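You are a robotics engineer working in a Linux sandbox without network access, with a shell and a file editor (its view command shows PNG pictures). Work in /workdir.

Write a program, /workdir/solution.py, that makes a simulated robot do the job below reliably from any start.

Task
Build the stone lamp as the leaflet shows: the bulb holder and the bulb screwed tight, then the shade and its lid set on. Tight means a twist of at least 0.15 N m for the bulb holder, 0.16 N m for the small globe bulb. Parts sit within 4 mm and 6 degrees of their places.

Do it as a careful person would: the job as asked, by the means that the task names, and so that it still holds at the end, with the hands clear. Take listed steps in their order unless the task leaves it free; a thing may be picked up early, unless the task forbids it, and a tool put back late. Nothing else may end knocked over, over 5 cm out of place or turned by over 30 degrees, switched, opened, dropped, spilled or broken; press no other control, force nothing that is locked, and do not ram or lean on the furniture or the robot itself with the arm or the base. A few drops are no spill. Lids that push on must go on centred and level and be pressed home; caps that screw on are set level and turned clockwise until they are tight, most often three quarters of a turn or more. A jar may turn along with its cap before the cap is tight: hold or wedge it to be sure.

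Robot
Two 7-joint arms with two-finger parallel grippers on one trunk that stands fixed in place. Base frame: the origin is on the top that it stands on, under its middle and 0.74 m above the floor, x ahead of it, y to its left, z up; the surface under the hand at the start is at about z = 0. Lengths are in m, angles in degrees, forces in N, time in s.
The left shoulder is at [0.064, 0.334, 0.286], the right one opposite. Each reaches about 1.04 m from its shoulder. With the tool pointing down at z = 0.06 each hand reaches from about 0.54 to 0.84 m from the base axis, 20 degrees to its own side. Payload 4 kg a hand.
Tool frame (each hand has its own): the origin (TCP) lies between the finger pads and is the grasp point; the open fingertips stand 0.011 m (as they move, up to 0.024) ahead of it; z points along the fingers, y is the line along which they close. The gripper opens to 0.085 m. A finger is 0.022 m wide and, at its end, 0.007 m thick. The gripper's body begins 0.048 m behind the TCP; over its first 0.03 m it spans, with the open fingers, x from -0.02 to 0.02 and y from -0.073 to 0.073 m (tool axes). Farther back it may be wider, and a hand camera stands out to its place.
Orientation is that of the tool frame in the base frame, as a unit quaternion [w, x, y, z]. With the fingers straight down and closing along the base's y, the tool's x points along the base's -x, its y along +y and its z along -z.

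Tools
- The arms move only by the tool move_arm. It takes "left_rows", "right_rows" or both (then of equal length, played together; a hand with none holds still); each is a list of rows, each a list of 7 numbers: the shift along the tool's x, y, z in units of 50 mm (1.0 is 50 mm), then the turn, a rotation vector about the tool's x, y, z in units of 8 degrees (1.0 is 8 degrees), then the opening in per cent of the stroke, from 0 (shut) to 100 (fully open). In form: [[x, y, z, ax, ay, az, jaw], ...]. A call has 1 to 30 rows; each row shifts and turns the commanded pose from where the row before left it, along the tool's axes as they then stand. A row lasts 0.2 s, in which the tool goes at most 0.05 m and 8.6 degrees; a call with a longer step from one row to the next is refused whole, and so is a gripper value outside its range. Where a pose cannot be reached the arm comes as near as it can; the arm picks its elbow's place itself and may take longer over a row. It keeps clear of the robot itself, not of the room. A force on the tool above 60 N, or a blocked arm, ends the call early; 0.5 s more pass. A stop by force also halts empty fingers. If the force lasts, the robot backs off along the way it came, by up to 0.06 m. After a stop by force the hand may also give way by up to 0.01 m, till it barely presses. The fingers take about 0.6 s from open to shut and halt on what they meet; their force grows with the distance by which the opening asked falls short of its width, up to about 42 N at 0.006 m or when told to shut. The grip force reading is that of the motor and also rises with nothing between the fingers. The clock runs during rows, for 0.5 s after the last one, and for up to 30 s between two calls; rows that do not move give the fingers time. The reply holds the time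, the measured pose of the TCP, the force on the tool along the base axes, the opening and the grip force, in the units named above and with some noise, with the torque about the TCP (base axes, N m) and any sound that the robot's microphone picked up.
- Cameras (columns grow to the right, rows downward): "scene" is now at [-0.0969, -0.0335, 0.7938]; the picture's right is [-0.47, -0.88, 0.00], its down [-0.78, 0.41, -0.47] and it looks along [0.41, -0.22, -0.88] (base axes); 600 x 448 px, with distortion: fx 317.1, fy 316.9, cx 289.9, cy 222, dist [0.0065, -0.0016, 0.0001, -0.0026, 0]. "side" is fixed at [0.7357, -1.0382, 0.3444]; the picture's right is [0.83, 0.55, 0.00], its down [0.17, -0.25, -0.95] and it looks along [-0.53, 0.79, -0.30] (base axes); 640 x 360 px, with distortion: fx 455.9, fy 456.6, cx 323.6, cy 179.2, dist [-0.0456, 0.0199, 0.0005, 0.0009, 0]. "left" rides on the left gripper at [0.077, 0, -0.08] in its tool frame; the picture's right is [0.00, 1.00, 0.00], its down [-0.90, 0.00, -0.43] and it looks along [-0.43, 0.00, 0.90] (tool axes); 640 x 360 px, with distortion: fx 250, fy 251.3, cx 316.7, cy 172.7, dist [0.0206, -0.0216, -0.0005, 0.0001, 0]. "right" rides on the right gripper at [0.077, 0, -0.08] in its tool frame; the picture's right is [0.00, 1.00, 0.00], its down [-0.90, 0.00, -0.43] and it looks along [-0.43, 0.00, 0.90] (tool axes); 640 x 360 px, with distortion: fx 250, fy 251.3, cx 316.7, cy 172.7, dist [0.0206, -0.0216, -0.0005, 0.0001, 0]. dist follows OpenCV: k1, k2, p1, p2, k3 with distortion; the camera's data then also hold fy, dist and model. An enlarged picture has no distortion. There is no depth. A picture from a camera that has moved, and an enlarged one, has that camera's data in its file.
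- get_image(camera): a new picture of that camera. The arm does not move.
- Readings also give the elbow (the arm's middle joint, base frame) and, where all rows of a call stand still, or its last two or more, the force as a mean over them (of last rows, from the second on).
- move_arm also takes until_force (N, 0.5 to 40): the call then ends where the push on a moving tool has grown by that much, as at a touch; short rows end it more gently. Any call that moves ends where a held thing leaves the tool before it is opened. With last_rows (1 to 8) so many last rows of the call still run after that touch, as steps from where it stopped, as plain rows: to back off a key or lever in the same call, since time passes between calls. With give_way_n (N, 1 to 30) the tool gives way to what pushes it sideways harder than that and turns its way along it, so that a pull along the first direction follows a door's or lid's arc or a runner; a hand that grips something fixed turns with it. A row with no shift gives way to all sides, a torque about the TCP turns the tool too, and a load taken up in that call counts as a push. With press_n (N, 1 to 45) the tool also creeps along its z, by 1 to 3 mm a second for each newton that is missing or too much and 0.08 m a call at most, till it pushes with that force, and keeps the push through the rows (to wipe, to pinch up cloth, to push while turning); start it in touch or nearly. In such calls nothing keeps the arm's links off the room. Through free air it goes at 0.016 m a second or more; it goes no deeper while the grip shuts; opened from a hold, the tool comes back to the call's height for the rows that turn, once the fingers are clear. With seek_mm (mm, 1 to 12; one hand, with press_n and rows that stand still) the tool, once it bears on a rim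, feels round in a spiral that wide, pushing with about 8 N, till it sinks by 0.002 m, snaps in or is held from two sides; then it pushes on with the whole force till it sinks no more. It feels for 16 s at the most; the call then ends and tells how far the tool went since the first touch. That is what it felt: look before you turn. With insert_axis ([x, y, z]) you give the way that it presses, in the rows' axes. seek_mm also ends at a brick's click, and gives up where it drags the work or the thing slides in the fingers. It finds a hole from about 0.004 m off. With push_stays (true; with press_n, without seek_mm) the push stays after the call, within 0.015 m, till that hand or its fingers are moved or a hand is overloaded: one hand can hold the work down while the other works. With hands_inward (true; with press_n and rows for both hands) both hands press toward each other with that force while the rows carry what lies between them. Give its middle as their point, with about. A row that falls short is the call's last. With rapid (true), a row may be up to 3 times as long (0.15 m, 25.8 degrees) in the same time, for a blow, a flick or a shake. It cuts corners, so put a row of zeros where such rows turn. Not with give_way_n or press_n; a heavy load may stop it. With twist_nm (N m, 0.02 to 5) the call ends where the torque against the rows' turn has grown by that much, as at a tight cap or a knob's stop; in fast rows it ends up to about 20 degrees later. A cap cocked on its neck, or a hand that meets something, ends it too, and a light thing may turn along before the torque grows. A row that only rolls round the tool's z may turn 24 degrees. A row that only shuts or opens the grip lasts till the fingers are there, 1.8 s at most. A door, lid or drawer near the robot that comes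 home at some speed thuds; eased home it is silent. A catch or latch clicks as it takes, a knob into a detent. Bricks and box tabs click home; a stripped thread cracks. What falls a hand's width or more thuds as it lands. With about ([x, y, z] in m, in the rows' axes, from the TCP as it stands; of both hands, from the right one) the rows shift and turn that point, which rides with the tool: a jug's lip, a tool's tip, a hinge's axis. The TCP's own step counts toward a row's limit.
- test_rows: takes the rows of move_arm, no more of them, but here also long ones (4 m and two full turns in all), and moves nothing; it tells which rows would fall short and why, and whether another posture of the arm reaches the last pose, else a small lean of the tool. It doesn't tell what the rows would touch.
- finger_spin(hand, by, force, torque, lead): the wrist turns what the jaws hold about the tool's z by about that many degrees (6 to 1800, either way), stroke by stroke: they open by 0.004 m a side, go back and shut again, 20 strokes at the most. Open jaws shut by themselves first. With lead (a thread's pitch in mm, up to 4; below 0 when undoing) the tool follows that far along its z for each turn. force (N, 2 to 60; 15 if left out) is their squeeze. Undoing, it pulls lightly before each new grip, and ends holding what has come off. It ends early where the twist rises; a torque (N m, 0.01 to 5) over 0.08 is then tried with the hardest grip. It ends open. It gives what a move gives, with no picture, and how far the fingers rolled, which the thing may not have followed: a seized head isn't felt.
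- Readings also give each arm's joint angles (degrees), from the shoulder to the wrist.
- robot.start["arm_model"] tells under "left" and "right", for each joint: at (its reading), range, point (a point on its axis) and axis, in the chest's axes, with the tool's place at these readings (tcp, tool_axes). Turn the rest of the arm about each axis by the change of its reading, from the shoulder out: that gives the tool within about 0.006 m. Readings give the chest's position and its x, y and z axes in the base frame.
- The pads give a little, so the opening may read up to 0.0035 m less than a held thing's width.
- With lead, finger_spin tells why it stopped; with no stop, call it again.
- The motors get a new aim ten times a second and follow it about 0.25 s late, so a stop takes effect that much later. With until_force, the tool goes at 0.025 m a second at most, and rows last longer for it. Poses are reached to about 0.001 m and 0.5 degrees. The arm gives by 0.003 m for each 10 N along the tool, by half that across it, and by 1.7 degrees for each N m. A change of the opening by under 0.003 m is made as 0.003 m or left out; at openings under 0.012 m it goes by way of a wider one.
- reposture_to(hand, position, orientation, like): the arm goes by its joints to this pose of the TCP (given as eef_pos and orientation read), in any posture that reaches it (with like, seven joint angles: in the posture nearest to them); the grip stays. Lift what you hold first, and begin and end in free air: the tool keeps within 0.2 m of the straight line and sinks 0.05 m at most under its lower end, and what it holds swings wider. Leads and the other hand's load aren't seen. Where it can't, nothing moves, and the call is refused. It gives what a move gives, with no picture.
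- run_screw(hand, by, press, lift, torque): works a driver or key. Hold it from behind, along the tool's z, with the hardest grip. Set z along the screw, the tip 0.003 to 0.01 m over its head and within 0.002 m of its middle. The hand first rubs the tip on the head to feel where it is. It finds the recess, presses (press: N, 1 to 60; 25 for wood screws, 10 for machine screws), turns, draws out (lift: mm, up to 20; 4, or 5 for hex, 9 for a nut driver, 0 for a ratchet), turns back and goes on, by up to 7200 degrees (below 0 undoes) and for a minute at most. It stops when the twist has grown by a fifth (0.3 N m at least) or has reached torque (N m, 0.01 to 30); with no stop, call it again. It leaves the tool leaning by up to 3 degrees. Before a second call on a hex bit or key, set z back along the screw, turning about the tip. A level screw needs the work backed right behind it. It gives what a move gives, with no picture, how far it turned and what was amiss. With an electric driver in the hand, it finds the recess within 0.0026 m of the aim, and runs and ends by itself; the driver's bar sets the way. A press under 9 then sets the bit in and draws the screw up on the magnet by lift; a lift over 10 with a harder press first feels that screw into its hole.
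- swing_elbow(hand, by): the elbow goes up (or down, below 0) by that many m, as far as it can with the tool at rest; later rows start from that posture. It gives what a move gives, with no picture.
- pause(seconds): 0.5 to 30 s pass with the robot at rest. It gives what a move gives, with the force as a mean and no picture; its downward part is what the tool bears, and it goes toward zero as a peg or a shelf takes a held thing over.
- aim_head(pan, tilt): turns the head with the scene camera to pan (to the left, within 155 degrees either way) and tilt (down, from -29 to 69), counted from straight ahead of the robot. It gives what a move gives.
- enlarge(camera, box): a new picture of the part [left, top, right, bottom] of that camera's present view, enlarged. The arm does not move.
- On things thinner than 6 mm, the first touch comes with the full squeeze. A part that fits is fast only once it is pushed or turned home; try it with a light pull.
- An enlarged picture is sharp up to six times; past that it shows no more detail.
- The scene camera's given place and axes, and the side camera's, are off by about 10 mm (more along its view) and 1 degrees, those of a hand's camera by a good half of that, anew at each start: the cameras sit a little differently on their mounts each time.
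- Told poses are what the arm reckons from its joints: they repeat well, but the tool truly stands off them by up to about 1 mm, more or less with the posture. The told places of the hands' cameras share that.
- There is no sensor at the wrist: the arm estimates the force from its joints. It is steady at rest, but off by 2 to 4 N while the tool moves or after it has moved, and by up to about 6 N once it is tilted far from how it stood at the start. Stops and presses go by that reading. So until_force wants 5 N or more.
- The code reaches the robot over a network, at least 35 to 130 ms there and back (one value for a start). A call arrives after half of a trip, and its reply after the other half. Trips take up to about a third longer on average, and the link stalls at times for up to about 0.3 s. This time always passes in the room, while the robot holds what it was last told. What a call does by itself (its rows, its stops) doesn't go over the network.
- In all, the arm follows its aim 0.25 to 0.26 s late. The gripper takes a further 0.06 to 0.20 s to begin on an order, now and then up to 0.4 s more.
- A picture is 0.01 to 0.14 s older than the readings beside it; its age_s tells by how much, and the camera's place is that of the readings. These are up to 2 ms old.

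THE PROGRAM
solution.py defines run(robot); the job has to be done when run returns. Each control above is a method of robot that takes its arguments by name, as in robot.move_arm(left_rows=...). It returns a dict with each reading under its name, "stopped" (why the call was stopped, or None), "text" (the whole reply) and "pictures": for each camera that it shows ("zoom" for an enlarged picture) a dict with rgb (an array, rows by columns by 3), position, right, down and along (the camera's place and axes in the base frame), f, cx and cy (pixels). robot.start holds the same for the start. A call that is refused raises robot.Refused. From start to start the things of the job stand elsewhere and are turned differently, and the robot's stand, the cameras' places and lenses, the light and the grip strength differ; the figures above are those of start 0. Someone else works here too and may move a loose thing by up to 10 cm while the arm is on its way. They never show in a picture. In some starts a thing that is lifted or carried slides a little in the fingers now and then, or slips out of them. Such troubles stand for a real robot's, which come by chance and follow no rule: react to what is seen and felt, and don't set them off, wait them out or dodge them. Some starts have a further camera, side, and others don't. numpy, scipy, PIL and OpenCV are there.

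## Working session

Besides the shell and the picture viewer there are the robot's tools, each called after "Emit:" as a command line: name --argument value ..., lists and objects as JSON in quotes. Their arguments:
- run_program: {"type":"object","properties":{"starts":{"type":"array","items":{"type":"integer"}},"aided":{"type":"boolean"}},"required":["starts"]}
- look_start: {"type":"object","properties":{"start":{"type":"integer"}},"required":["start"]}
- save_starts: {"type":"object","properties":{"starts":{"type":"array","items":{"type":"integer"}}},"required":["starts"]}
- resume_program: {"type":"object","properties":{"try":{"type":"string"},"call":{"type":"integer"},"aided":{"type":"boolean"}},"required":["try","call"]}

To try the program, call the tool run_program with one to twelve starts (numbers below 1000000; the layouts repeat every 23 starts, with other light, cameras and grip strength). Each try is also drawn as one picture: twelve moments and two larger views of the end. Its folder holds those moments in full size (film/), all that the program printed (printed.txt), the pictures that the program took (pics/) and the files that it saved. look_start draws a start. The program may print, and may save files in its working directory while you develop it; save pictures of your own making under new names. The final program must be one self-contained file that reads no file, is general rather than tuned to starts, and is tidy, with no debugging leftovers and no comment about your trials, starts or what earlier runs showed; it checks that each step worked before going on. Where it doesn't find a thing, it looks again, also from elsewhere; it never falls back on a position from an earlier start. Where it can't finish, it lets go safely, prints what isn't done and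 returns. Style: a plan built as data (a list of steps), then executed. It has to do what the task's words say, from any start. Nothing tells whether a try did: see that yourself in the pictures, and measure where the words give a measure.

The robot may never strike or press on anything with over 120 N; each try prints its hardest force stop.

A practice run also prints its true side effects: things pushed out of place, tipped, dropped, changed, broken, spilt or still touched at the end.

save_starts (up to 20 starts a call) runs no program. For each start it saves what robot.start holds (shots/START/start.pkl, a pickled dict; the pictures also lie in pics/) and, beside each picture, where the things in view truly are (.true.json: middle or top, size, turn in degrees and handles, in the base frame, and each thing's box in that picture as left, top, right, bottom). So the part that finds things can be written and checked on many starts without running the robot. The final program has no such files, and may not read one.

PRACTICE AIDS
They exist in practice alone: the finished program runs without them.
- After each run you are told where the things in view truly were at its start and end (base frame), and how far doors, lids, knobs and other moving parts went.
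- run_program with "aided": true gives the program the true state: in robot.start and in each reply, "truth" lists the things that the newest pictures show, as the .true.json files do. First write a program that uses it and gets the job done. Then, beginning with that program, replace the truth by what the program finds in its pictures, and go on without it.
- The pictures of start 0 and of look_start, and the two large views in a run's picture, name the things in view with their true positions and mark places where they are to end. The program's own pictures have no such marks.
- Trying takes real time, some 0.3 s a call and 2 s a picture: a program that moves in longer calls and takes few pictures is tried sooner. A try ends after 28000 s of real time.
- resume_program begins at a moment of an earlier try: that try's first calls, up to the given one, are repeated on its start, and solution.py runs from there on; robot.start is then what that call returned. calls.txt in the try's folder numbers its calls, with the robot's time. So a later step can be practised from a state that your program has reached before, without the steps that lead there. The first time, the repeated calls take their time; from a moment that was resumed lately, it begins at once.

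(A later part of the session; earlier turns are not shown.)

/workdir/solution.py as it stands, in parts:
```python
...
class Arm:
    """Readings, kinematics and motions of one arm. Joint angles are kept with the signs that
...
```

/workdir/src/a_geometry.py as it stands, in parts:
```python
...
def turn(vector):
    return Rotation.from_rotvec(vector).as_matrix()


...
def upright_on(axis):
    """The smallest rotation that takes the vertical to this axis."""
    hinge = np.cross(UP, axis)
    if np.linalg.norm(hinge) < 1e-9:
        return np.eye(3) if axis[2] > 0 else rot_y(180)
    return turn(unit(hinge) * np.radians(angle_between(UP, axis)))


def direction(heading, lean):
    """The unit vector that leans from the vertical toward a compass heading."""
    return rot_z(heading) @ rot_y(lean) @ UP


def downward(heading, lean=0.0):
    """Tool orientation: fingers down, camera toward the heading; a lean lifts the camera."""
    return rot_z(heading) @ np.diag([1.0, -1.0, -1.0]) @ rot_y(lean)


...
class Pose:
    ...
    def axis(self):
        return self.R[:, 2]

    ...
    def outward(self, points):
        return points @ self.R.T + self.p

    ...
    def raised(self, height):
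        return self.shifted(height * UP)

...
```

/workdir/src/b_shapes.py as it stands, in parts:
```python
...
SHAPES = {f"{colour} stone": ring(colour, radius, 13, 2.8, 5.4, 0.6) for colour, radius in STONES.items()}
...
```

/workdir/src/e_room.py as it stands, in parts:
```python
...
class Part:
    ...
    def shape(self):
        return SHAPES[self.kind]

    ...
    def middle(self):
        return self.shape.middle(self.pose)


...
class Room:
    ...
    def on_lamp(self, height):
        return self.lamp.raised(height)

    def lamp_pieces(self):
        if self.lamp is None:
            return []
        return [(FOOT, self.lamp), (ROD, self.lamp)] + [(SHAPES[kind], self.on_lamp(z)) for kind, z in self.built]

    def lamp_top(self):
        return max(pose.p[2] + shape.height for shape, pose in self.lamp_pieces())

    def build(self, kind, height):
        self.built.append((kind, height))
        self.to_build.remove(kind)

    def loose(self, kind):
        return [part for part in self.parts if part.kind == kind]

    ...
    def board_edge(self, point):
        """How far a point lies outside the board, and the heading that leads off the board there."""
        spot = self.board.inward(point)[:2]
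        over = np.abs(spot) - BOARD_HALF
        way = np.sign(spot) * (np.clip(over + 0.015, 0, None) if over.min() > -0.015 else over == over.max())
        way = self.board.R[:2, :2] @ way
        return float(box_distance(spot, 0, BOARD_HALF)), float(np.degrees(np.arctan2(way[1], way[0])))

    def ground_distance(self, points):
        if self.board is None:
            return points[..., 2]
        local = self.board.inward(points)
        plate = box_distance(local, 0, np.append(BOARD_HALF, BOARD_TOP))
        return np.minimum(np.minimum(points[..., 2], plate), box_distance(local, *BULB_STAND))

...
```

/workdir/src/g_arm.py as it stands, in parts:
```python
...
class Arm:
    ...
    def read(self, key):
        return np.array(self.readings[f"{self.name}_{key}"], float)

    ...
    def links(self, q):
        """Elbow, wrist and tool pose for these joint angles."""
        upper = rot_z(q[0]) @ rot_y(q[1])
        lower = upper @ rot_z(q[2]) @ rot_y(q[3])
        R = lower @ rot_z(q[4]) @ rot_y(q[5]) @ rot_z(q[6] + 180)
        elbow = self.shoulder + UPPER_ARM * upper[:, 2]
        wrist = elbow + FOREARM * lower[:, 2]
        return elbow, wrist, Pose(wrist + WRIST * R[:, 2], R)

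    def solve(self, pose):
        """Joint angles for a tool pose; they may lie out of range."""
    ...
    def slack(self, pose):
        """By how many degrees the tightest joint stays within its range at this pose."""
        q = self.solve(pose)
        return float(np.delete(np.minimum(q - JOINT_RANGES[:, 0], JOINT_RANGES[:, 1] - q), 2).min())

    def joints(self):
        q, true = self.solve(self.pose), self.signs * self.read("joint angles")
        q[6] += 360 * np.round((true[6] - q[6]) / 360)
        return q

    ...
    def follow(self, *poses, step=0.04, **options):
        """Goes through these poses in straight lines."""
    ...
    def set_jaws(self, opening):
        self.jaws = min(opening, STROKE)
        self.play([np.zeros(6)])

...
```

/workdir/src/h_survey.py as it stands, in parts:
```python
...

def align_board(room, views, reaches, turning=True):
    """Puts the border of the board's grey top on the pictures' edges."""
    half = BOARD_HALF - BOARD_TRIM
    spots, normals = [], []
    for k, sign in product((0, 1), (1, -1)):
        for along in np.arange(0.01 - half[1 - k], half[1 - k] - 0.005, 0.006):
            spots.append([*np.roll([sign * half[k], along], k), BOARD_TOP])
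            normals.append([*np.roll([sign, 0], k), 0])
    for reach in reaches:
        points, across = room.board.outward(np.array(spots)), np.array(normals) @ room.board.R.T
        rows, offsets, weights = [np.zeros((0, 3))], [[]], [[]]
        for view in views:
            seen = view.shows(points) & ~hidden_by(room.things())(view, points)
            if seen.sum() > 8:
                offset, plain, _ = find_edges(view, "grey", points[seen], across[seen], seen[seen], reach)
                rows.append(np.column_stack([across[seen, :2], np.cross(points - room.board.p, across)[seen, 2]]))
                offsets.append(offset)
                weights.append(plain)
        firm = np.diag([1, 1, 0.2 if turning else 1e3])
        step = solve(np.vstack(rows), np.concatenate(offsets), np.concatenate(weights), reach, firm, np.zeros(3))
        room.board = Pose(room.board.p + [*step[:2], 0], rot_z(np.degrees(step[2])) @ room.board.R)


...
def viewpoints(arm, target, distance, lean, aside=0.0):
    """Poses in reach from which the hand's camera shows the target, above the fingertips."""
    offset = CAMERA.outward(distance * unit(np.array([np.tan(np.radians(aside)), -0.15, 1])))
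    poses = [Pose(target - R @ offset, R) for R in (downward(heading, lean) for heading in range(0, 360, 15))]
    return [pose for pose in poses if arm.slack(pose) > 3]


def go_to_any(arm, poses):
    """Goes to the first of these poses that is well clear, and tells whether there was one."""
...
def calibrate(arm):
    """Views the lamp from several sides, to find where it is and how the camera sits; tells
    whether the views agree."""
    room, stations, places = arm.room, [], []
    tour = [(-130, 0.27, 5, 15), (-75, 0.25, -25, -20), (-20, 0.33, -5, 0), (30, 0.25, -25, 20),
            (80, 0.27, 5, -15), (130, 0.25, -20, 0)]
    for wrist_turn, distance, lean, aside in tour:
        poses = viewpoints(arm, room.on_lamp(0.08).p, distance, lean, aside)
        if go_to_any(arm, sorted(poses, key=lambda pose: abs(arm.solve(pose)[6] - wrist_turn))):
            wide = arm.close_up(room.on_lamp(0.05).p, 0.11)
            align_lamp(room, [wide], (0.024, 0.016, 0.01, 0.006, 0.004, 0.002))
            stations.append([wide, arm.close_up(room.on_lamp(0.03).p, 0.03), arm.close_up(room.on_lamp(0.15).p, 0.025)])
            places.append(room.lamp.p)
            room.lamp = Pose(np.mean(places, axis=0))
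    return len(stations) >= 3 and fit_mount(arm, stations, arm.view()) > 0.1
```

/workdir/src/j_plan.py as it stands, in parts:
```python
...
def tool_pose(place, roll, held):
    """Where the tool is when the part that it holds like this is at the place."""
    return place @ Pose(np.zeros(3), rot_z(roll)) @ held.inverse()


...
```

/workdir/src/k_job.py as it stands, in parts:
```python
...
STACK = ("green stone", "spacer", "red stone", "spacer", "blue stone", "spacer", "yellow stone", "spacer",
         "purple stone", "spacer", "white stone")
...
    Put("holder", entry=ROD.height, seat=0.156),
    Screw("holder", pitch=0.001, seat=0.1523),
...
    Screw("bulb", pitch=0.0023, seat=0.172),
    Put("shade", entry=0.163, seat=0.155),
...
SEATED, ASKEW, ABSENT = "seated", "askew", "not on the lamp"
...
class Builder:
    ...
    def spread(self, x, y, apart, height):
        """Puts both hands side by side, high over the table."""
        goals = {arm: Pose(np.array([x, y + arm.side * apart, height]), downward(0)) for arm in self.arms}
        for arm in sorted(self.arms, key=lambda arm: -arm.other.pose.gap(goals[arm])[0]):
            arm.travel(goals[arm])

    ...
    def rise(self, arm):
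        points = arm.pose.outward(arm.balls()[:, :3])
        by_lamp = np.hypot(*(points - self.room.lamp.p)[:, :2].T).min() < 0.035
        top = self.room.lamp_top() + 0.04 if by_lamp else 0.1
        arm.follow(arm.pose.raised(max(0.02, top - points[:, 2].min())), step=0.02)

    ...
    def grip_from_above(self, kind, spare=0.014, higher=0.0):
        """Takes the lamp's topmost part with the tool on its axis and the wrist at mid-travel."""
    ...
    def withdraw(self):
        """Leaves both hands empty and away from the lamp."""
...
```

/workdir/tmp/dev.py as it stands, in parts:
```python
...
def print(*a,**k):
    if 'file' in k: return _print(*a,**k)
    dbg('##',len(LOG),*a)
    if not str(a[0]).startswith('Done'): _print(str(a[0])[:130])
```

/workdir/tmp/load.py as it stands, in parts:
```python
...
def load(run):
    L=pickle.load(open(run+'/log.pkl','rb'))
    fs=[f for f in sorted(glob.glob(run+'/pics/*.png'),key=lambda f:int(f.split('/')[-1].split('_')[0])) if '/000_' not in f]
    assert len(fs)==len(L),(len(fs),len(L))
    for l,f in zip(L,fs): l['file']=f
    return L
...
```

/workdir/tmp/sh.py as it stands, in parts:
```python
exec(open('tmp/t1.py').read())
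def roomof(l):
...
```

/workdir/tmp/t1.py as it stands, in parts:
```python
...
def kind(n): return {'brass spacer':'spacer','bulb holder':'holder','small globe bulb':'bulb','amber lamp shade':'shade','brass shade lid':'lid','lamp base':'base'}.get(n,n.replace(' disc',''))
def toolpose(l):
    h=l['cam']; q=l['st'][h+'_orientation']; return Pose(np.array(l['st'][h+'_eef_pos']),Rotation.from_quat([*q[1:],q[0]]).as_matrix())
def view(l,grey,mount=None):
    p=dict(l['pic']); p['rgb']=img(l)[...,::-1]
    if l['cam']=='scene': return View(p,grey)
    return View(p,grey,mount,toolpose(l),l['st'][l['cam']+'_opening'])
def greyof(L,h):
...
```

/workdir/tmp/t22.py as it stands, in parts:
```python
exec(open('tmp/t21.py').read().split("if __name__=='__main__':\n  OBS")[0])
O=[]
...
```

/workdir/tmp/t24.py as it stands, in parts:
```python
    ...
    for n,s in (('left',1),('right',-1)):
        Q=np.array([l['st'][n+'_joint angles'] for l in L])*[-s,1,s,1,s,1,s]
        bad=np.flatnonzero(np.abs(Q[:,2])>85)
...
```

```bash
cd /workdir && sed -i 's/arm.view()) > 0.1$/arm.view()) > 0.13/' src/h_survey.py && cat > tmp/dry.py <<'E'
# kinematic dry run on the saved layouts: dry.py seed starts...
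exec(open('tmp/t1.py').read())
import json,glob,pickle,builtins,multiprocessing as mp
np.set_printoptions(suppress=True,linewidth=200)
class Fake:
    class Refused(Exception): pass
    def __init__(s,start): s.start=start; s.b=None; s.rows=0; s.low=1
    def put(s,arm,P):
        q=arm.solve(P); old=(arm.signs*arm.read('joint angles'))[6]; q[6]+=360*np.round((old-q[6])/360)
        return {arm.name+'_eef_pos':P.p,arm.name+'_orientation':np.roll(Rotation.from_matrix(P.R).as_quat(),1),arm.name+'_joint angles':q*arm.signs}
    def move_arm(s,left_rows=None,right_rows=None,**o):
        arm=s.b.arms[0 if left_rows else 1]; P=arm.pose; r={}
        for row in left_rows or right_rows:
            N=P@Pose(np.array(row[:3])*.05,turn(np.radians(np.array(row[3:6])*8))); s.rows+=1
            if arm.slack(N)<-9: s.notes.append(f'limit{arm.slack(N):.0f}'); break
            P=N; arm.readings.update(s.put(arm,P))
        return {'stopped':None,arm.name+'_opening':max(row[6]*.00085,s.width)}
    def reposture_to(s,hand,position,orientation,like=None):
        arm=s.b.arms[hand=='right']; arm.readings[hand+'_joint angles']=np.zeros(7); return s.put(arm,Pose(np.array(position),downward(0)))
def layout(n,seed):
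    seen={}
    for f in sorted(glob.glob(f'shots/{n}/pics/*.true.json')):
        for t in json.load(open(f))['things']: seen[(t['name'],tuple(t['centre']))]=t
    return list(seen.values()),pickle.load(open(f'shots/{n}/start.pkl','rb'))
def one(a):
    n,seed=a; rng=np.random.default_rng(seed*100+n); T,start=layout(n,seed); robot=Fake(start); b=robot.b=Builder(robot); room=b.room; robot.notes=out=[]; robot.width=0
    lf=[t for t in T if 'leaflet' in t['name']]; base=[t for t in T if 'base' in t['name']]
    G=np.array([t['centre'] for t in T if kind(t['name']) in SHAPES]); 
    if not lf: return f'{n} no leaflet'
    lx,ly,_=lf[0]['centre']; bx=.38 if lx>.58 else .28
    ys=np.array([-.25,0,.05,.25]); mid=(np.percentile(G[:,1],90)+np.percentile(G[:,1],10))/2; by=ys[np.abs(ys-mid).argmin()]
    room.board=Pose(np.array([bx,by,0])); room.lamp=Pose(np.array([bx-.035,by+.035,.012])); room.leaflet=Pose(np.array([lx-.077,ly,0]))
    for t in T:
        k=kind(t['name'])
        if k not in SHAPES: continue
        c=np.array(t['centre']); sh=SHAPES[k]; tilt=t['tilt'] if t['tilt']<=90 or not sh.flips else 180-t['tilt']
        ax=direction(room.board_edge(c)[1] if tilt<60 else rng.uniform(0,360),tilt); P=Pose(c-ax*sh.height/2,upright_on(ax))
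        P=P.raised(max(0,-room.ground_distance(P.outward(sh.skin)).min())); room.parts.append(Part(k,P,.5))
    g=globals(); g['scan']=lambda arm:None; g['align_board']=lambda *a,**k:None
    g['examine']=lambda arm,kind,point:min(room.loose(kind),key=lambda p:np.linalg.norm(p.middle-point))
    g['print']=lambda m:out.append(m.replace('Trying again to put the ','')[:75])
    Builder.check_grip=lambda s,arm:None; Builder.sight_lamp=lambda s,arm:.5; Arm.close_up=lambda *a:None; Builder.search=lambda s,k,count=1:len(room.loose(k))>=count
    def close_on(s,arm,kind,held): robot.width=2*SHAPES[kind].band[0]; arm.set_jaws(0); arm.held=Part(kind,held); out.append(f"{kind[:2]}{arm.name[0].upper()}{np.degrees(np.arctan2(held.axis[0],-held.axis[2])):.0f}")
    Builder.close_on=close_on
    def lower(s,arm,step,roll,release): arm.follow(tool_pose(room.on_lamp(room.lamp_top()),roll,arm.held.pose),tool_pose(room.on_lamp(release),roll,arm.held.pose)); return True
    Builder.lower=lower
    def inspect(s):
        arm=s.busy; shape,place=room.lamp_pieces()[-1]; lean=-20 if room.built[-1][0] in STACK else -50
        poses=[p for d in (.21,.27) for p in viewpoints(arm,shape.middle(place),d,lean)]; w=arm.joints()[6]
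        if not go_to_any(arm,sorted(poses,key=lambda p:abs(arm.solve(p)[6]-w)//20)): out.append('NOVIEW')
        return SEATED
    Builder.inspect=inspect
    Builder.turn_home=lambda s,step:s.rise(s.grip_from_above(step.kind)) or True
    old=Arm.detour
    def detour(s,*a):
        t=time.time(); r=old(s,*a); out.append(f"<{len(r) if r else 'FAIL'},{time.time()-t:.0f}s>"); return r
    Arm.detour=detour; t0=time.time()
    b.spread(bx+.09,by,.22,.38)
    for st in PLAN:
        try:
            if isinstance(st,Put) and not room.loose(st.kind): room.build(st.kind,st.seat); continue
            (b.put if isinstance(st,Put) else b.screw)(st)
        except Trouble as e: out.append(f'STOP {st}: {e}'); break
    b.withdraw(); Arm.detour=old
    if QUIET: out=[o for k,o in enumerate(out) if len(o)>7 or o[0]=='<' or 'NOV' in o or 'lim' in o or k+1<len(out) and len(out[k+1])>7]
    return f'{n} {time.time()-t0:.0f}s r{robot.rows} '+' '.join(out)
QUIET=sys.argv[1][-1]=='q'
if __name__=='__main__':
    with mp.Pool(2) as P:
        for o in P.imap(one,[(int(n),int(sys.argv[1].strip('q'))) for n in (sys.argv[2:] or range(23))]): builtins.print(o[:700],flush=True)
E
OMP_NUM_THREADS=1 timeout 570 python3 tmp/dry.py 0 3 6 7 17 2>&1 | tail -20
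```

```text
3 33s r1605 grR32 spR45 <8,0s> reR32 spL32 blR32 spR15 yeR32 spL0 puR32 <8,0s> spL0 whR32 hoL0 buL-45 shR-15 <6,0s> liL15 <3,0s>
6 34s r1508 grR32 spL32 reR32 spL32 blR32 spR75 yeR32 spL0 puR32 spL0 whR75 <8,0s> hoL0 buL-45 shR0 liL0
7 29s r1234 grL45 spL32 reL32 spL32 blL32 spL32 yeL32 spL15 puL-15 spL0 whL15 hoL15 buR-45 shR0 liR-15
17 28s r1520 grR32 spR32 reL32 spR32 blR32 spL0 yeR32 <7,0s> spL15 puR15 spR0 whR32 hoL0 buR-45 shL0 liR0
```

```bash
cd /workdir && ls && wc -l src/*.py && cat tmp/build.sh
```

```text
__pycache__
pics
runs
shots
solution.py
src
start0
tmp
  117 src/a_geometry.py
  121 src/b_shapes.py
  192 src/c_vision.py
   59 src/d_hand.py
  121 src/e_room.py
   66 src/f_find.py
  256 src/g_arm.py
  208 src/h_survey.py
   71 src/i_scan.py
  196 src/j_plan.py
  475 src/k_job.py
 1882 total
#!/bin/bash
cd /workdir; cat src/[a-z]_*.py "$@" > solution.py; python -m py_compile solution.py
```

```bash
cd /workdir && cat src/k_job.py
```

```text
# ----------------------------------------------------------------------------- the job

STACK = ("green stone", "spacer", "red stone", "spacer", "blue stone", "spacer", "yellow stone", "spacer",
         "purple stone", "spacer", "white stone")
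STACK_SEATS = 0.0295 + np.cumsum([0] + [0.009 if kind == "spacer" else 0.013 for kind in STACK[:-1]])
PLAN = [Put(kind, ROD.height, float(seat), lean=32, ring=True) for kind, seat in zip(STACK, STACK_SEATS)] + [
    Put("holder", entry=ROD.height, seat=0.156),
    Screw("holder", pitch=0.001, seat=0.1523),
    Put("bulb", entry=0.1885, seat=0.179, lean=-45),
    Screw("bulb", pitch=0.0023, seat=0.172),
    Put("shade", entry=0.163, seat=0.155),
    Put("lid", entry=0.2333, seat=0.2303),
]
ATTEMPTS = 7
SEATED, ASKEW, ABSENT = "seated", "askew", "not on the lamp"
PLAIN_LAMP, FAINT_LAMP = 0.24, 0.12
TOUCH = 7.0
HOLD_DOWN = 15.0
TIGHT_TWIST, STOP_TWIST = 0.25, 0.36


class Builder:
    def __init__(self, robot):
        self.robot, self.room, readings = robot, Room(), dict(robot.start)
        self.room.to_build = [step.kind for step in PLAN if isinstance(step, Put)]
        self.arms = [Arm(robot, readings, self.room, name) for name in ("left", "right")]
        self.arms[0].other, self.arms[1].other = self.arms[::-1]
        self.busy = self.arms[0]

    def use(self, arm):
        """Clears the way for this arm."""
        arm.other.park()
        if arm.is_twisted():
            arm.straighten()
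        self.busy = arm
        return arm

    # getting to know the table

    def spread(self, x, y, apart, height):
        """Puts both hands side by side, high over the table."""
        goals = {arm: Pose(np.array([x, y + arm.side * apart, height]), downward(0)) for arm in self.arms}
        for arm in sorted(self.arms, key=lambda arm: -arm.other.pose.gap(goals[arm])[0]):
            arm.travel(goals[arm])

    def find_workplace(self):
        room = self.room
        for arm in self.arms:
            arm.follow(arm.pose.raised(max(0, 0.4 - arm.pose.p[2])))
        for place in ((0.42, 0, 0.25, 0.45), (0.36, 0, 0.2, 0.5), (0.48, 0, 0.3, 0.42)):
            self.spread(*place)
            views = [arm.view() for arm in self.arms]
            try:
                room.board = find_board(views)
                for arm, view in zip(self.arms, views):
                    arm.grey = view.grey = board_grey(view, room.board)
                room.lamp = find_lamp(views, room.board)
            except Trouble as trouble:
                print(f"Looking again: {trouble}.")
                continue
            align_board(room, views, (0.012, 0.008, 0.005))
            room.leaflet = find_leaflet(views, room.board)
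            return
        raise Trouble("the board with the lamp base is not to be found")

    def survey(self):
        room = self.room
        self.find_workplace()
        for arm in self.arms:
            if not calibrate(self.use(arm)):
                print(f"Looking again: the {arm.name} camera's views of the lamp do not agree.")
                arm.mount = Pose(np.zeros(3))
                self.find_workplace()
                if not calibrate(self.use(arm)):
                    raise Trouble(f"the {arm.name} camera's views of the lamp do not agree")
        self.spread(room.board.p[0] + 0.09, room.board.p[1], 0.22, 0.38)
        align_board(room, [arm.view() for arm in self.arms], (0.008, 0.005, 0.003))
        for arm in self.arms:
            scan(arm)

    def search(self, kind, count=1):
        """Looks over the table, from one place after another, till so many parts of this kind are
        known; tells whether they are."""
        room = self.room
        spots = [(0, -0.25), (0, 0.25), (0, 0), (-0.15, -0.45), (-0.15, 0.45), (0.15, -0.5), (0.15, 0.5), (-0.2, 0)]
        spots.sort(key=lambda spot: np.linalg.norm(room.board.outward(np.append(spot, 0)) - self.busy.pose.p))
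        for heading, spot in product((0, 120, 240), spots):
            if len(room.loose(kind)) >= count:
                break
            target = room.board.outward(np.append(spot, 0))
            for arm in sorted(self.arms, key=lambda arm: np.linalg.norm(arm.shoulder - target)):
                poses = sorted(viewpoints(arm, target, 0.38, 10), key=lambda pose: -pose.R[:, 0] @ direction(heading, 90))
                if poses and go_to_any(self.use(arm), poses):
                    scan(arm)
                    break
        return len(room.loose(kind)) >= count

    # taking a part

    def choose(self, step, shunned):
        """The pick to go for: of like parts, the one with the most space round it is tried first."""
        room, picks = self.room, []
        if not self.search(step.kind):
            raise Lost(f"the {step.kind} is nowhere to be seen")
        for part in sorted(room.loose(step.kind), key=lambda part: -room.thing_distance(part.middle[None], room.things(but=part))[0]):
            picks += filter(None, [plan_pick(self.arms, part, step, shunned)])
            if picks and picks[-1].cost < 3:
                break
        if not picks:
            room.parts = [part for part in room.parts if part.kind != step.kind]
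            raise Trouble(f"no hand can get at the {step.kind}")
        return min(picks, key=lambda pick: pick.cost)

    def aim(self, step, shunned):
        """Hovers over a part, looks at it from there, and returns a pick that starts from there."""
        room, pick = self.room, self.choose(step, shunned)
        for _ in range(6):
            arm = self.use(pick.arm)
            shunned.append(pick)
            arm.jaws = pick.opening
            arm.travel(pick.hover)
            shunned.pop()
            align_board(room, [scan(arm)], (0.005, 0.003), turning=False)
            part = examine(arm, step.kind, pick.part.middle) if pick.part in room.parts else None
            if pick.part in room.parts and part is None:
                room.parts.remove(pick.part)
                scan(arm)
            pick = plan_pick([arm], part, step, shunned) if part and part.kind == step.kind else None
            if pick is None or pick.cost > 3:
                pick = self.choose(step, shunned)
            if pick.part is part and pick.arm is arm and arm.is_at(pick.hover, 0.04, 35):
                return pick
        raise Trouble(f"the {step.kind} is not where it was seen")

    def close_on(self, arm, kind, held):
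        arm.set_jaws(0)
        if not -0.0045 < arm.opening - 2 * SHAPES[kind].band[0] < 0.002:
            raise Trouble(f"the jaws closed to {1000 * arm.opening:.0f} mm, which is not the {kind}'s width")
        arm.held = Part(kind, held)

    def fetch(self, step, shunned):
        pick = self.aim(step, shunned)
        arm = pick.arm
        shunned.append(pick)
        arm.jaws = pick.opening
        near = pick.tool.toward(pick.hover, 0.6)
        arm.follow(near, step=0.02)
        arm.settle(near)
        self.room.parts.remove(pick.part)
        if arm.follow(pick.tool, step=0.005, until_force=TOUCH) and not arm.is_at(pick.tool, 0.001):
            raise Trouble(f"the fingers met something on the way to the {step.kind}")
        arm.settle(pick.tool)
        self.close_on(arm, step.kind, pick.held)
        arm.follow(arm.pose.raised(HOVER), step=0.02)
        shunned.pop()
        return arm

    # bringing it on

    def check_grip(self, arm):
        """Measures how the part now sits between the fingers."""
        held, tool = arm.held, arm.pose
        place = tool @ held.pose
        view = arm.close_up(held.shape.middle(place), held.shape.size / 2 + 0.006)
        trials = [fit(held.shape, start, view, reaches, square_to=[tool.R[:, 1]])
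                  for start, reaches in ((place, FINE), (place, COARSE + FINE), (place.raised(-0.006), COARSE + FINE))]
        place = max(trials, key=lambda pose: agreement(held.shape, pose, view))
        if agreement(held.shape, place, view) < 0.15:
            raise Trouble(f"the {held.kind} does not sit in the fingers as it was taken")
        held.pose = tool.inverse() @ place

    def sight_lamp(self, arm):
        """Corrects the lamp's place from here and tells how well it fits. A view from the side
        tells too little of how far away it is, and leaves that as it was."""
        room, before, trials = self.room, self.room.lamp, []
        in_hand = [(arm.held.shape, arm.pose @ arm.held.pose)] if arm.held else []
        top = np.append(room.lamp.p[:2], room.lamp_top() - 0.015)
        shape, pose = room.lamp_pieces()[-1]
        above = pose.p[2] + shape.height - 0.03 if room.built else 0.001
        view = arm.close_up(top, 0.04)
        for coarse in ((), (0.008, 0.005)):
            score = align_lamp(room, [view], coarse + (0.003, 0.002, 0.0012, 0.001), in_hand, above)
            trials.append((score - 0.02 * len(coarse), room.lamp.p - before.p))
            room.lamp = before
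        score, shift = max(trials, key=lambda trial: trial[0])
        away = unit((top - view.camera.p) * [1, 1, 0])
        if score > FAINT_LAMP:
            room.lamp = before.shifted(shift - away * (shift @ away) * ramp(angle_between(view.camera.p - top, UP), 50, 65))
        return score

    def relocate_lamp(self, arm):
        """Looks down on the lamp; if it is not where it was, finds it anew from higher up."""
        room = self.room

        def look_down(distance, swing):
            poses = viewpoints(arm, np.append(room.lamp.p[:2], room.lamp_top()), distance, -10)
            wrist = arm.joints()[6] + swing
            go_to_any(arm, sorted(poses, key=lambda pose: abs(arm.solve(pose)[6] - wrist)))

        for enough, swing in ((PLAIN_LAMP, 0), (PLAIN_LAMP, 70), (FAINT_LAMP, -140)):
            look_down(0.22, swing)
            if self.sight_lamp(arm) > enough:
                return
            look_down(0.32, 0)
            views = [arm.view()]
            room.lamp = find_lamp(views, room.board)
            align_lamp(room, views, (0.012, 0.008, 0.005, 0.003))
        raise Trouble("the lamp is not to be made out")

    def line_up(self, arm, step):
        """Brings the held part beside the lamp's top and measures both; returns roll and release height."""
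        room, enough = self.room, PLAIN_LAMP
        if arm.held.pose.axis[0] < -0.35:
            self.relocate_lamp(arm)
        for _ in range(5):
            cost, roll, release = plan_entry(arm, step, arm.held.pose, near=arm.joints()[6])
            if cost == np.inf:
                raise Trouble(f"the {arm.name} hand cannot bring the {step.kind} on as it holds it")
            arm.travel(lookout(room, step, roll, arm.held.pose))
            planned = arm.held.pose
            self.check_grip(arm)
            if self.sight_lamp(arm) < enough:
                self.relocate_lamp(arm)
                enough = FAINT_LAMP
            elif planned.gap(arm.held.pose)[0] < 0.003 and planned.gap(arm.held.pose)[1] < 5:
                return roll, release
        raise Trouble(f"the {step.kind} and the lamp do not stay where they are seen")

    def lower(self, arm, step, roll, release):
        """Lowers the held part, feeling its way where it bears early; tells whether the lamp has it."""
        room, held = self.room, arm.held

        def height():
            return (arm.pose @ held.pose).p[2] - room.lamp.p[2]

        def centred():
            return np.linalg.norm(((arm.pose @ held.pose).p - room.lamp.p)[:2]) < 0.0075

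        def lower_to(z):
            return arm.follow(arm.pose.raised(z - height()), step=0.004, until_force=TOUCH)

        def feel_in():
            arm.play([np.zeros(6)] * 10, press_n=8, seek_mm=4, insert_axis=(arm.pose.R.T @ -UP).tolist())

        above = tool_pose(room.on_lamp(room.lamp_top() - room.lamp.p[2] + 0.006), roll, held.pose)
        arm.follow(above.raised(0.016), above, step=0.02)
        arm.settle(above)
        if step.ring:
            for _ in range(3):
                if not centred() or not lower_to(release + 0.001) or height() < max(release + 0.006, step.entry - 0.03):
                    break
                feel_in()
            return centred() and height() < step.entry - 0.012
        lower_to(step.seat - 0.006)
        for short in (0.0012, 0.0025, 0.0025):
            if centred() and height() > step.seat + short:
                feel_in()
        return centred() and -0.005 < height() - step.seat < 0.004

    def bring_on(self, arm, step):
        for _ in range(3):
            if self.lower(arm, step, *self.line_up(arm, step)):
                arm.follow(arm.pose.raised(0 if step.ring else 0.001))
                self.room.build(step.kind, step.seat)
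                self.let_go(arm)
                return
            self.rise(arm)
            self.relocate_lamp(arm)
        raise Trouble(f"the {step.kind} does not go on")

    def let_go(self, arm):
        """Opens the fingers a little and lifts them clear of the lamp or the table."""
        arm.held = None
        arm.set_jaws(max(arm.opening, 0.01) + 0.011)
        self.rise(arm)

    def rise(self, arm):
        points = arm.pose.outward(arm.balls()[:, :3])
        by_lamp = np.hypot(*(points - self.room.lamp.p)[:, :2].T).min() < 0.035
        top = self.room.lamp_top() + 0.04 if by_lamp else 0.1
        arm.follow(arm.pose.raised(max(0.02, top - points[:, 2].min())), step=0.02)

    def free_hand(self, arm):
        """After a mishap: sets down what the hand still holds, and takes it up into free air."""
        for tool in islice(plan_rests(arm), 4) if arm.held else ():
            with suppress(Trouble):
                self.rise(arm)
                arm.travel(tool.raised(HOVER))
                break
        with suppress(Trouble):
            if arm.held is not None:
                depth = arm.held.shape.lowest(arm.pose @ arm.held.pose) + 0.005
                arm.follow(arm.pose.raised(-depth), step=0.005, until_force=TOUCH)
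                self.room.note(Part(arm.held.kind, arm.pose @ arm.held.pose))
        self.let_go(arm)

    def inspect(self):
        """Looks at the lamp from the side and tells whether its last part is seated, askew or absent."""
        arm, (*below, (shape, place)) = self.busy, self.room.lamp_pieces()
        verdict, ring = ABSENT, self.room.built[-1][0] in STACK
        target, hidden = shape.middle(place), hidden_by(below)
        for lean, swing in ((-20, 0), (-30, 50)) if ring else ((-50, 0), (-40, 50), (-20, -50)):
            poses = [pose for distance in (0.21, 0.27) for pose in viewpoints(arm, target, distance, lean)]
            wrist = arm.joints()[6] + swing
            if not go_to_any(arm, sorted(poses, key=lambda pose: abs(arm.solve(pose)[6] - wrist) // 20)):
                continue
            view = arm.close_up(target, shape.size / 2 + 0.012)
            starts = [(place, FINE), (place, COARSE[1:] + FINE)] + [(place.raised(0.007), COARSE + FINE)] * (not ring)
            pose = max((fit(shape, start, view, reaches, hidden=hidden) for start, reaches in starts),
                       key=lambda pose: merit(shape, pose, view, hidden))
            if merit(shape, pose, view, hidden) > 0.13:
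                off = np.linalg.norm(np.cross(shape.middle(pose) - target, unit(target - view.camera.p)))
                if off < 0.0033 and (ring or pose.tilt < 4.5):
                    return SEATED
                verdict = ASKEW
        return verdict

    def gone_astray(self):
        """Looks for the lamp's last part on the table; if it is there, it counts as loose again."""
        room, kind = self.room, self.room.built[-1][0]
        room.to_build.insert(0, kind)
        if self.search(kind, room.to_build.count(kind)):
            room.built.pop()
            return True
        room.to_build.remove(kind)
        return False

    def lift_off(self, step):
        """Takes a part that sits askew off the lamp again."""
        room = self.room
        arm = self.grip_from_above(step.kind, 0.024, 0.004)
        self.close_on(arm, step.kind, Pose(arm.pose.inward(room.on_lamp(step.seat + 0.004).p), downward(0).T))
        room.to_build.insert(0, room.built.pop()[0])
        self.rise(arm)
        return arm

    def put(self, step):
        room, shunned, below = self.room, [], len(self.room.built)
        for _ in range(ATTEMPTS):
            taken = felt_on = False
            try:
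                arm = self.lift_off(step) if len(room.built) > below else self.fetch(step, shunned)
                taken = True
                self.bring_on(arm, step)
                felt_on = True
            except Lost:
                raise
            except Trouble as trouble:
                print(f"Trying again to {step}: {trouble}.")
                self.free_hand(self.busy)
                scan(self.busy)
                if taken and len(room.built) == below and room.missing(step.kind) > 0:
                    room.build(step.kind, step.seat)
            if len(room.built) == below:
                continue
            verdict = self.inspect()
            if verdict is ABSENT or verdict is ASKEW and step.ring:
                if not self.gone_astray():
                    if felt_on or verdict is ASKEW:
                        return
                    raise Lost(f"the {step.kind} is nowhere to be seen")
            if verdict is SEATED:
                return
            print(f"Trying again to {step}: it is {verdict}.")
        raise Trouble("it did not work in several attempts")

    # screwing

    def grip_from_above(self, kind, spare=0.014, higher=0.0):
        """Takes the lamp's topmost part with the tool on its axis and the wrist at mid-travel."""
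        room, shape = self.room, SHAPES[kind]
        height = room.built[-1][1] + higher + shape.band[1] - 0.002 + fingertip(2 * shape.band[0])
        options = []
        for arm, heading in product(self.arms, ROLLS):
            tool = Pose(room.on_lamp(height).p, downward(heading))
            cost = strain(arm, [tool, tool.raised(HOVER)]) + 0.002 * abs(arm.solve(tool)[6]) + 0.1 * (arm is not self.busy)
            options.append((cost, arm, tool))
        cost, arm, tool = min(options, key=lambda option: option[0])
        if cost == np.inf:
            raise Trouble(f"no hand gets straight over the {kind}")
        self.use(arm).jaws = min(2 * shape.band[0] + spare, STROKE)
        for enough in (PLAIN_LAMP, FAINT_LAMP):
            arm.travel(Pose(room.on_lamp(height + HOVER).p, tool.R))
            if self.sight_lamp(arm) > enough:
                break
            self.relocate_lamp(arm)
        arm.travel(Pose(room.on_lamp(height + HOVER).p, tool.R))
        tool = Pose(room.on_lamp(height).p, tool.R)
        arm.settle(tool.raised(0.035))
        if arm.follow(tool, step=0.005, until_force=TOUCH) and not arm.is_at(tool, 0.002):
            raise Trouble(f"the fingers met something on the way to the {kind}")
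        arm.settle(tool)
        return arm

    def stroke(self, arm, **options):
        """Turns clockwise by a few small steps; returns the mean twist after them."""
        twists = []
        for _ in range(6):
            arm.play([[0, 0, 0, 0, 0, 0.3]], **options)
            twists.append(arm.read("torque")[2])
        return float(np.mean(twists[1:]))

    def pinch_up(self, arm, kind):
        """Turns on in short strokes, pressing the lamp down so that it does not turn along, till
        the part meets its stop and the fingers slip on it; tells whether it is tight."""
        start, width, twists = arm.pose, 2 * SHAPES[kind].band[0], []
        arm.jaws = width + 0.01
        idle = np.mean([self.stroke(arm) for _ in range(2)])
        while len(twists) < 2 or len(twists) < 14 and min(twists[-2:]) < STOP_TWIST:
            arm.follow(Pose(start.p, arm.pose.R), start)
            arm.set_jaws(0)
            if abs(arm.opening - width) > 0.005:
                raise Trouble(f"the {kind} is not between the fingers")
            arm.play([np.zeros(6)] * 4, press_n=HOLD_DOWN, push_stays=True)
            twists.append(self.stroke(arm, press_n=HOLD_DOWN, push_stays=True) - idle)
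            arm.set_jaws(width + 0.01)
        return np.mean(twists[-2:]) >= TIGHT_TWIST

    def turn_home(self, step):
        """Spins the topmost part down and pinches it up; tells whether it ended tight."""
        arm, tight = self.grip_from_above(step.kind), False
        for _ in range(5):
            reply = arm.call("finger_spin", hand=arm.name, by=720, force=20, torque=TIGHT_TWIST, lead=1000 * step.pitch)
            tight = bool(reply["stopped"]) and self.pinch_up(arm, step.kind)
            if tight:
                break
        arm.jaws = arm.opening
        self.rise(arm)
        return tight

    def screw(self, step):
        room, put = self.room, PLAN[PLAN.index(step) - 1]
        for _ in range(4):
            try:
                tight = self.turn_home(step)
            except Trouble as trouble:
                print(f"Trying again to {step}: {trouble}.")
                self.free_hand(self.busy)
                tight = False
            room.built[-1] = step.kind, step.seat if tight else put.seat
            self.relocate_lamp(self.busy)
            verdict = self.inspect()
            if tight and verdict is SEATED:
                return
            print(f"Trying again to {step}: it is not {'down on its seat' if tight else 'tight'}.")
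            room.built[-1] = put.kind, put.seat
            if verdict is ABSENT and self.gone_astray():
                self.put(put)
        raise Trouble("it did not work in several attempts")

    def withdraw(self):
        """Leaves both hands empty and away from the lamp."""
        for arm in sorted(self.arms, key=lambda arm: arm is not self.busy):
            try:
                if arm.held is not None:
                    self.free_hand(arm)
                if self.room.lamp is not None:
                    arm.park()
            except (Trouble, self.robot.Refused) as trouble:
                print(f"The {arm.name} hand stays where it is: {trouble}.")


def run(robot):
    builder = Builder(robot)
    actions = {Put: builder.put, Screw: builder.screw}
    remaining = list(PLAN)
    try:
        builder.survey()
        while remaining:
            actions[type(remaining[0])](remaining[0])
            print(f"Done: {remaining.pop(0)}.")
    except (Trouble, robot.Refused) as trouble:
        print(f"Stopped: {trouble}. Not done: {'; '.join(map(str, remaining))}.")
    finally:
        builder.withdraw()
```

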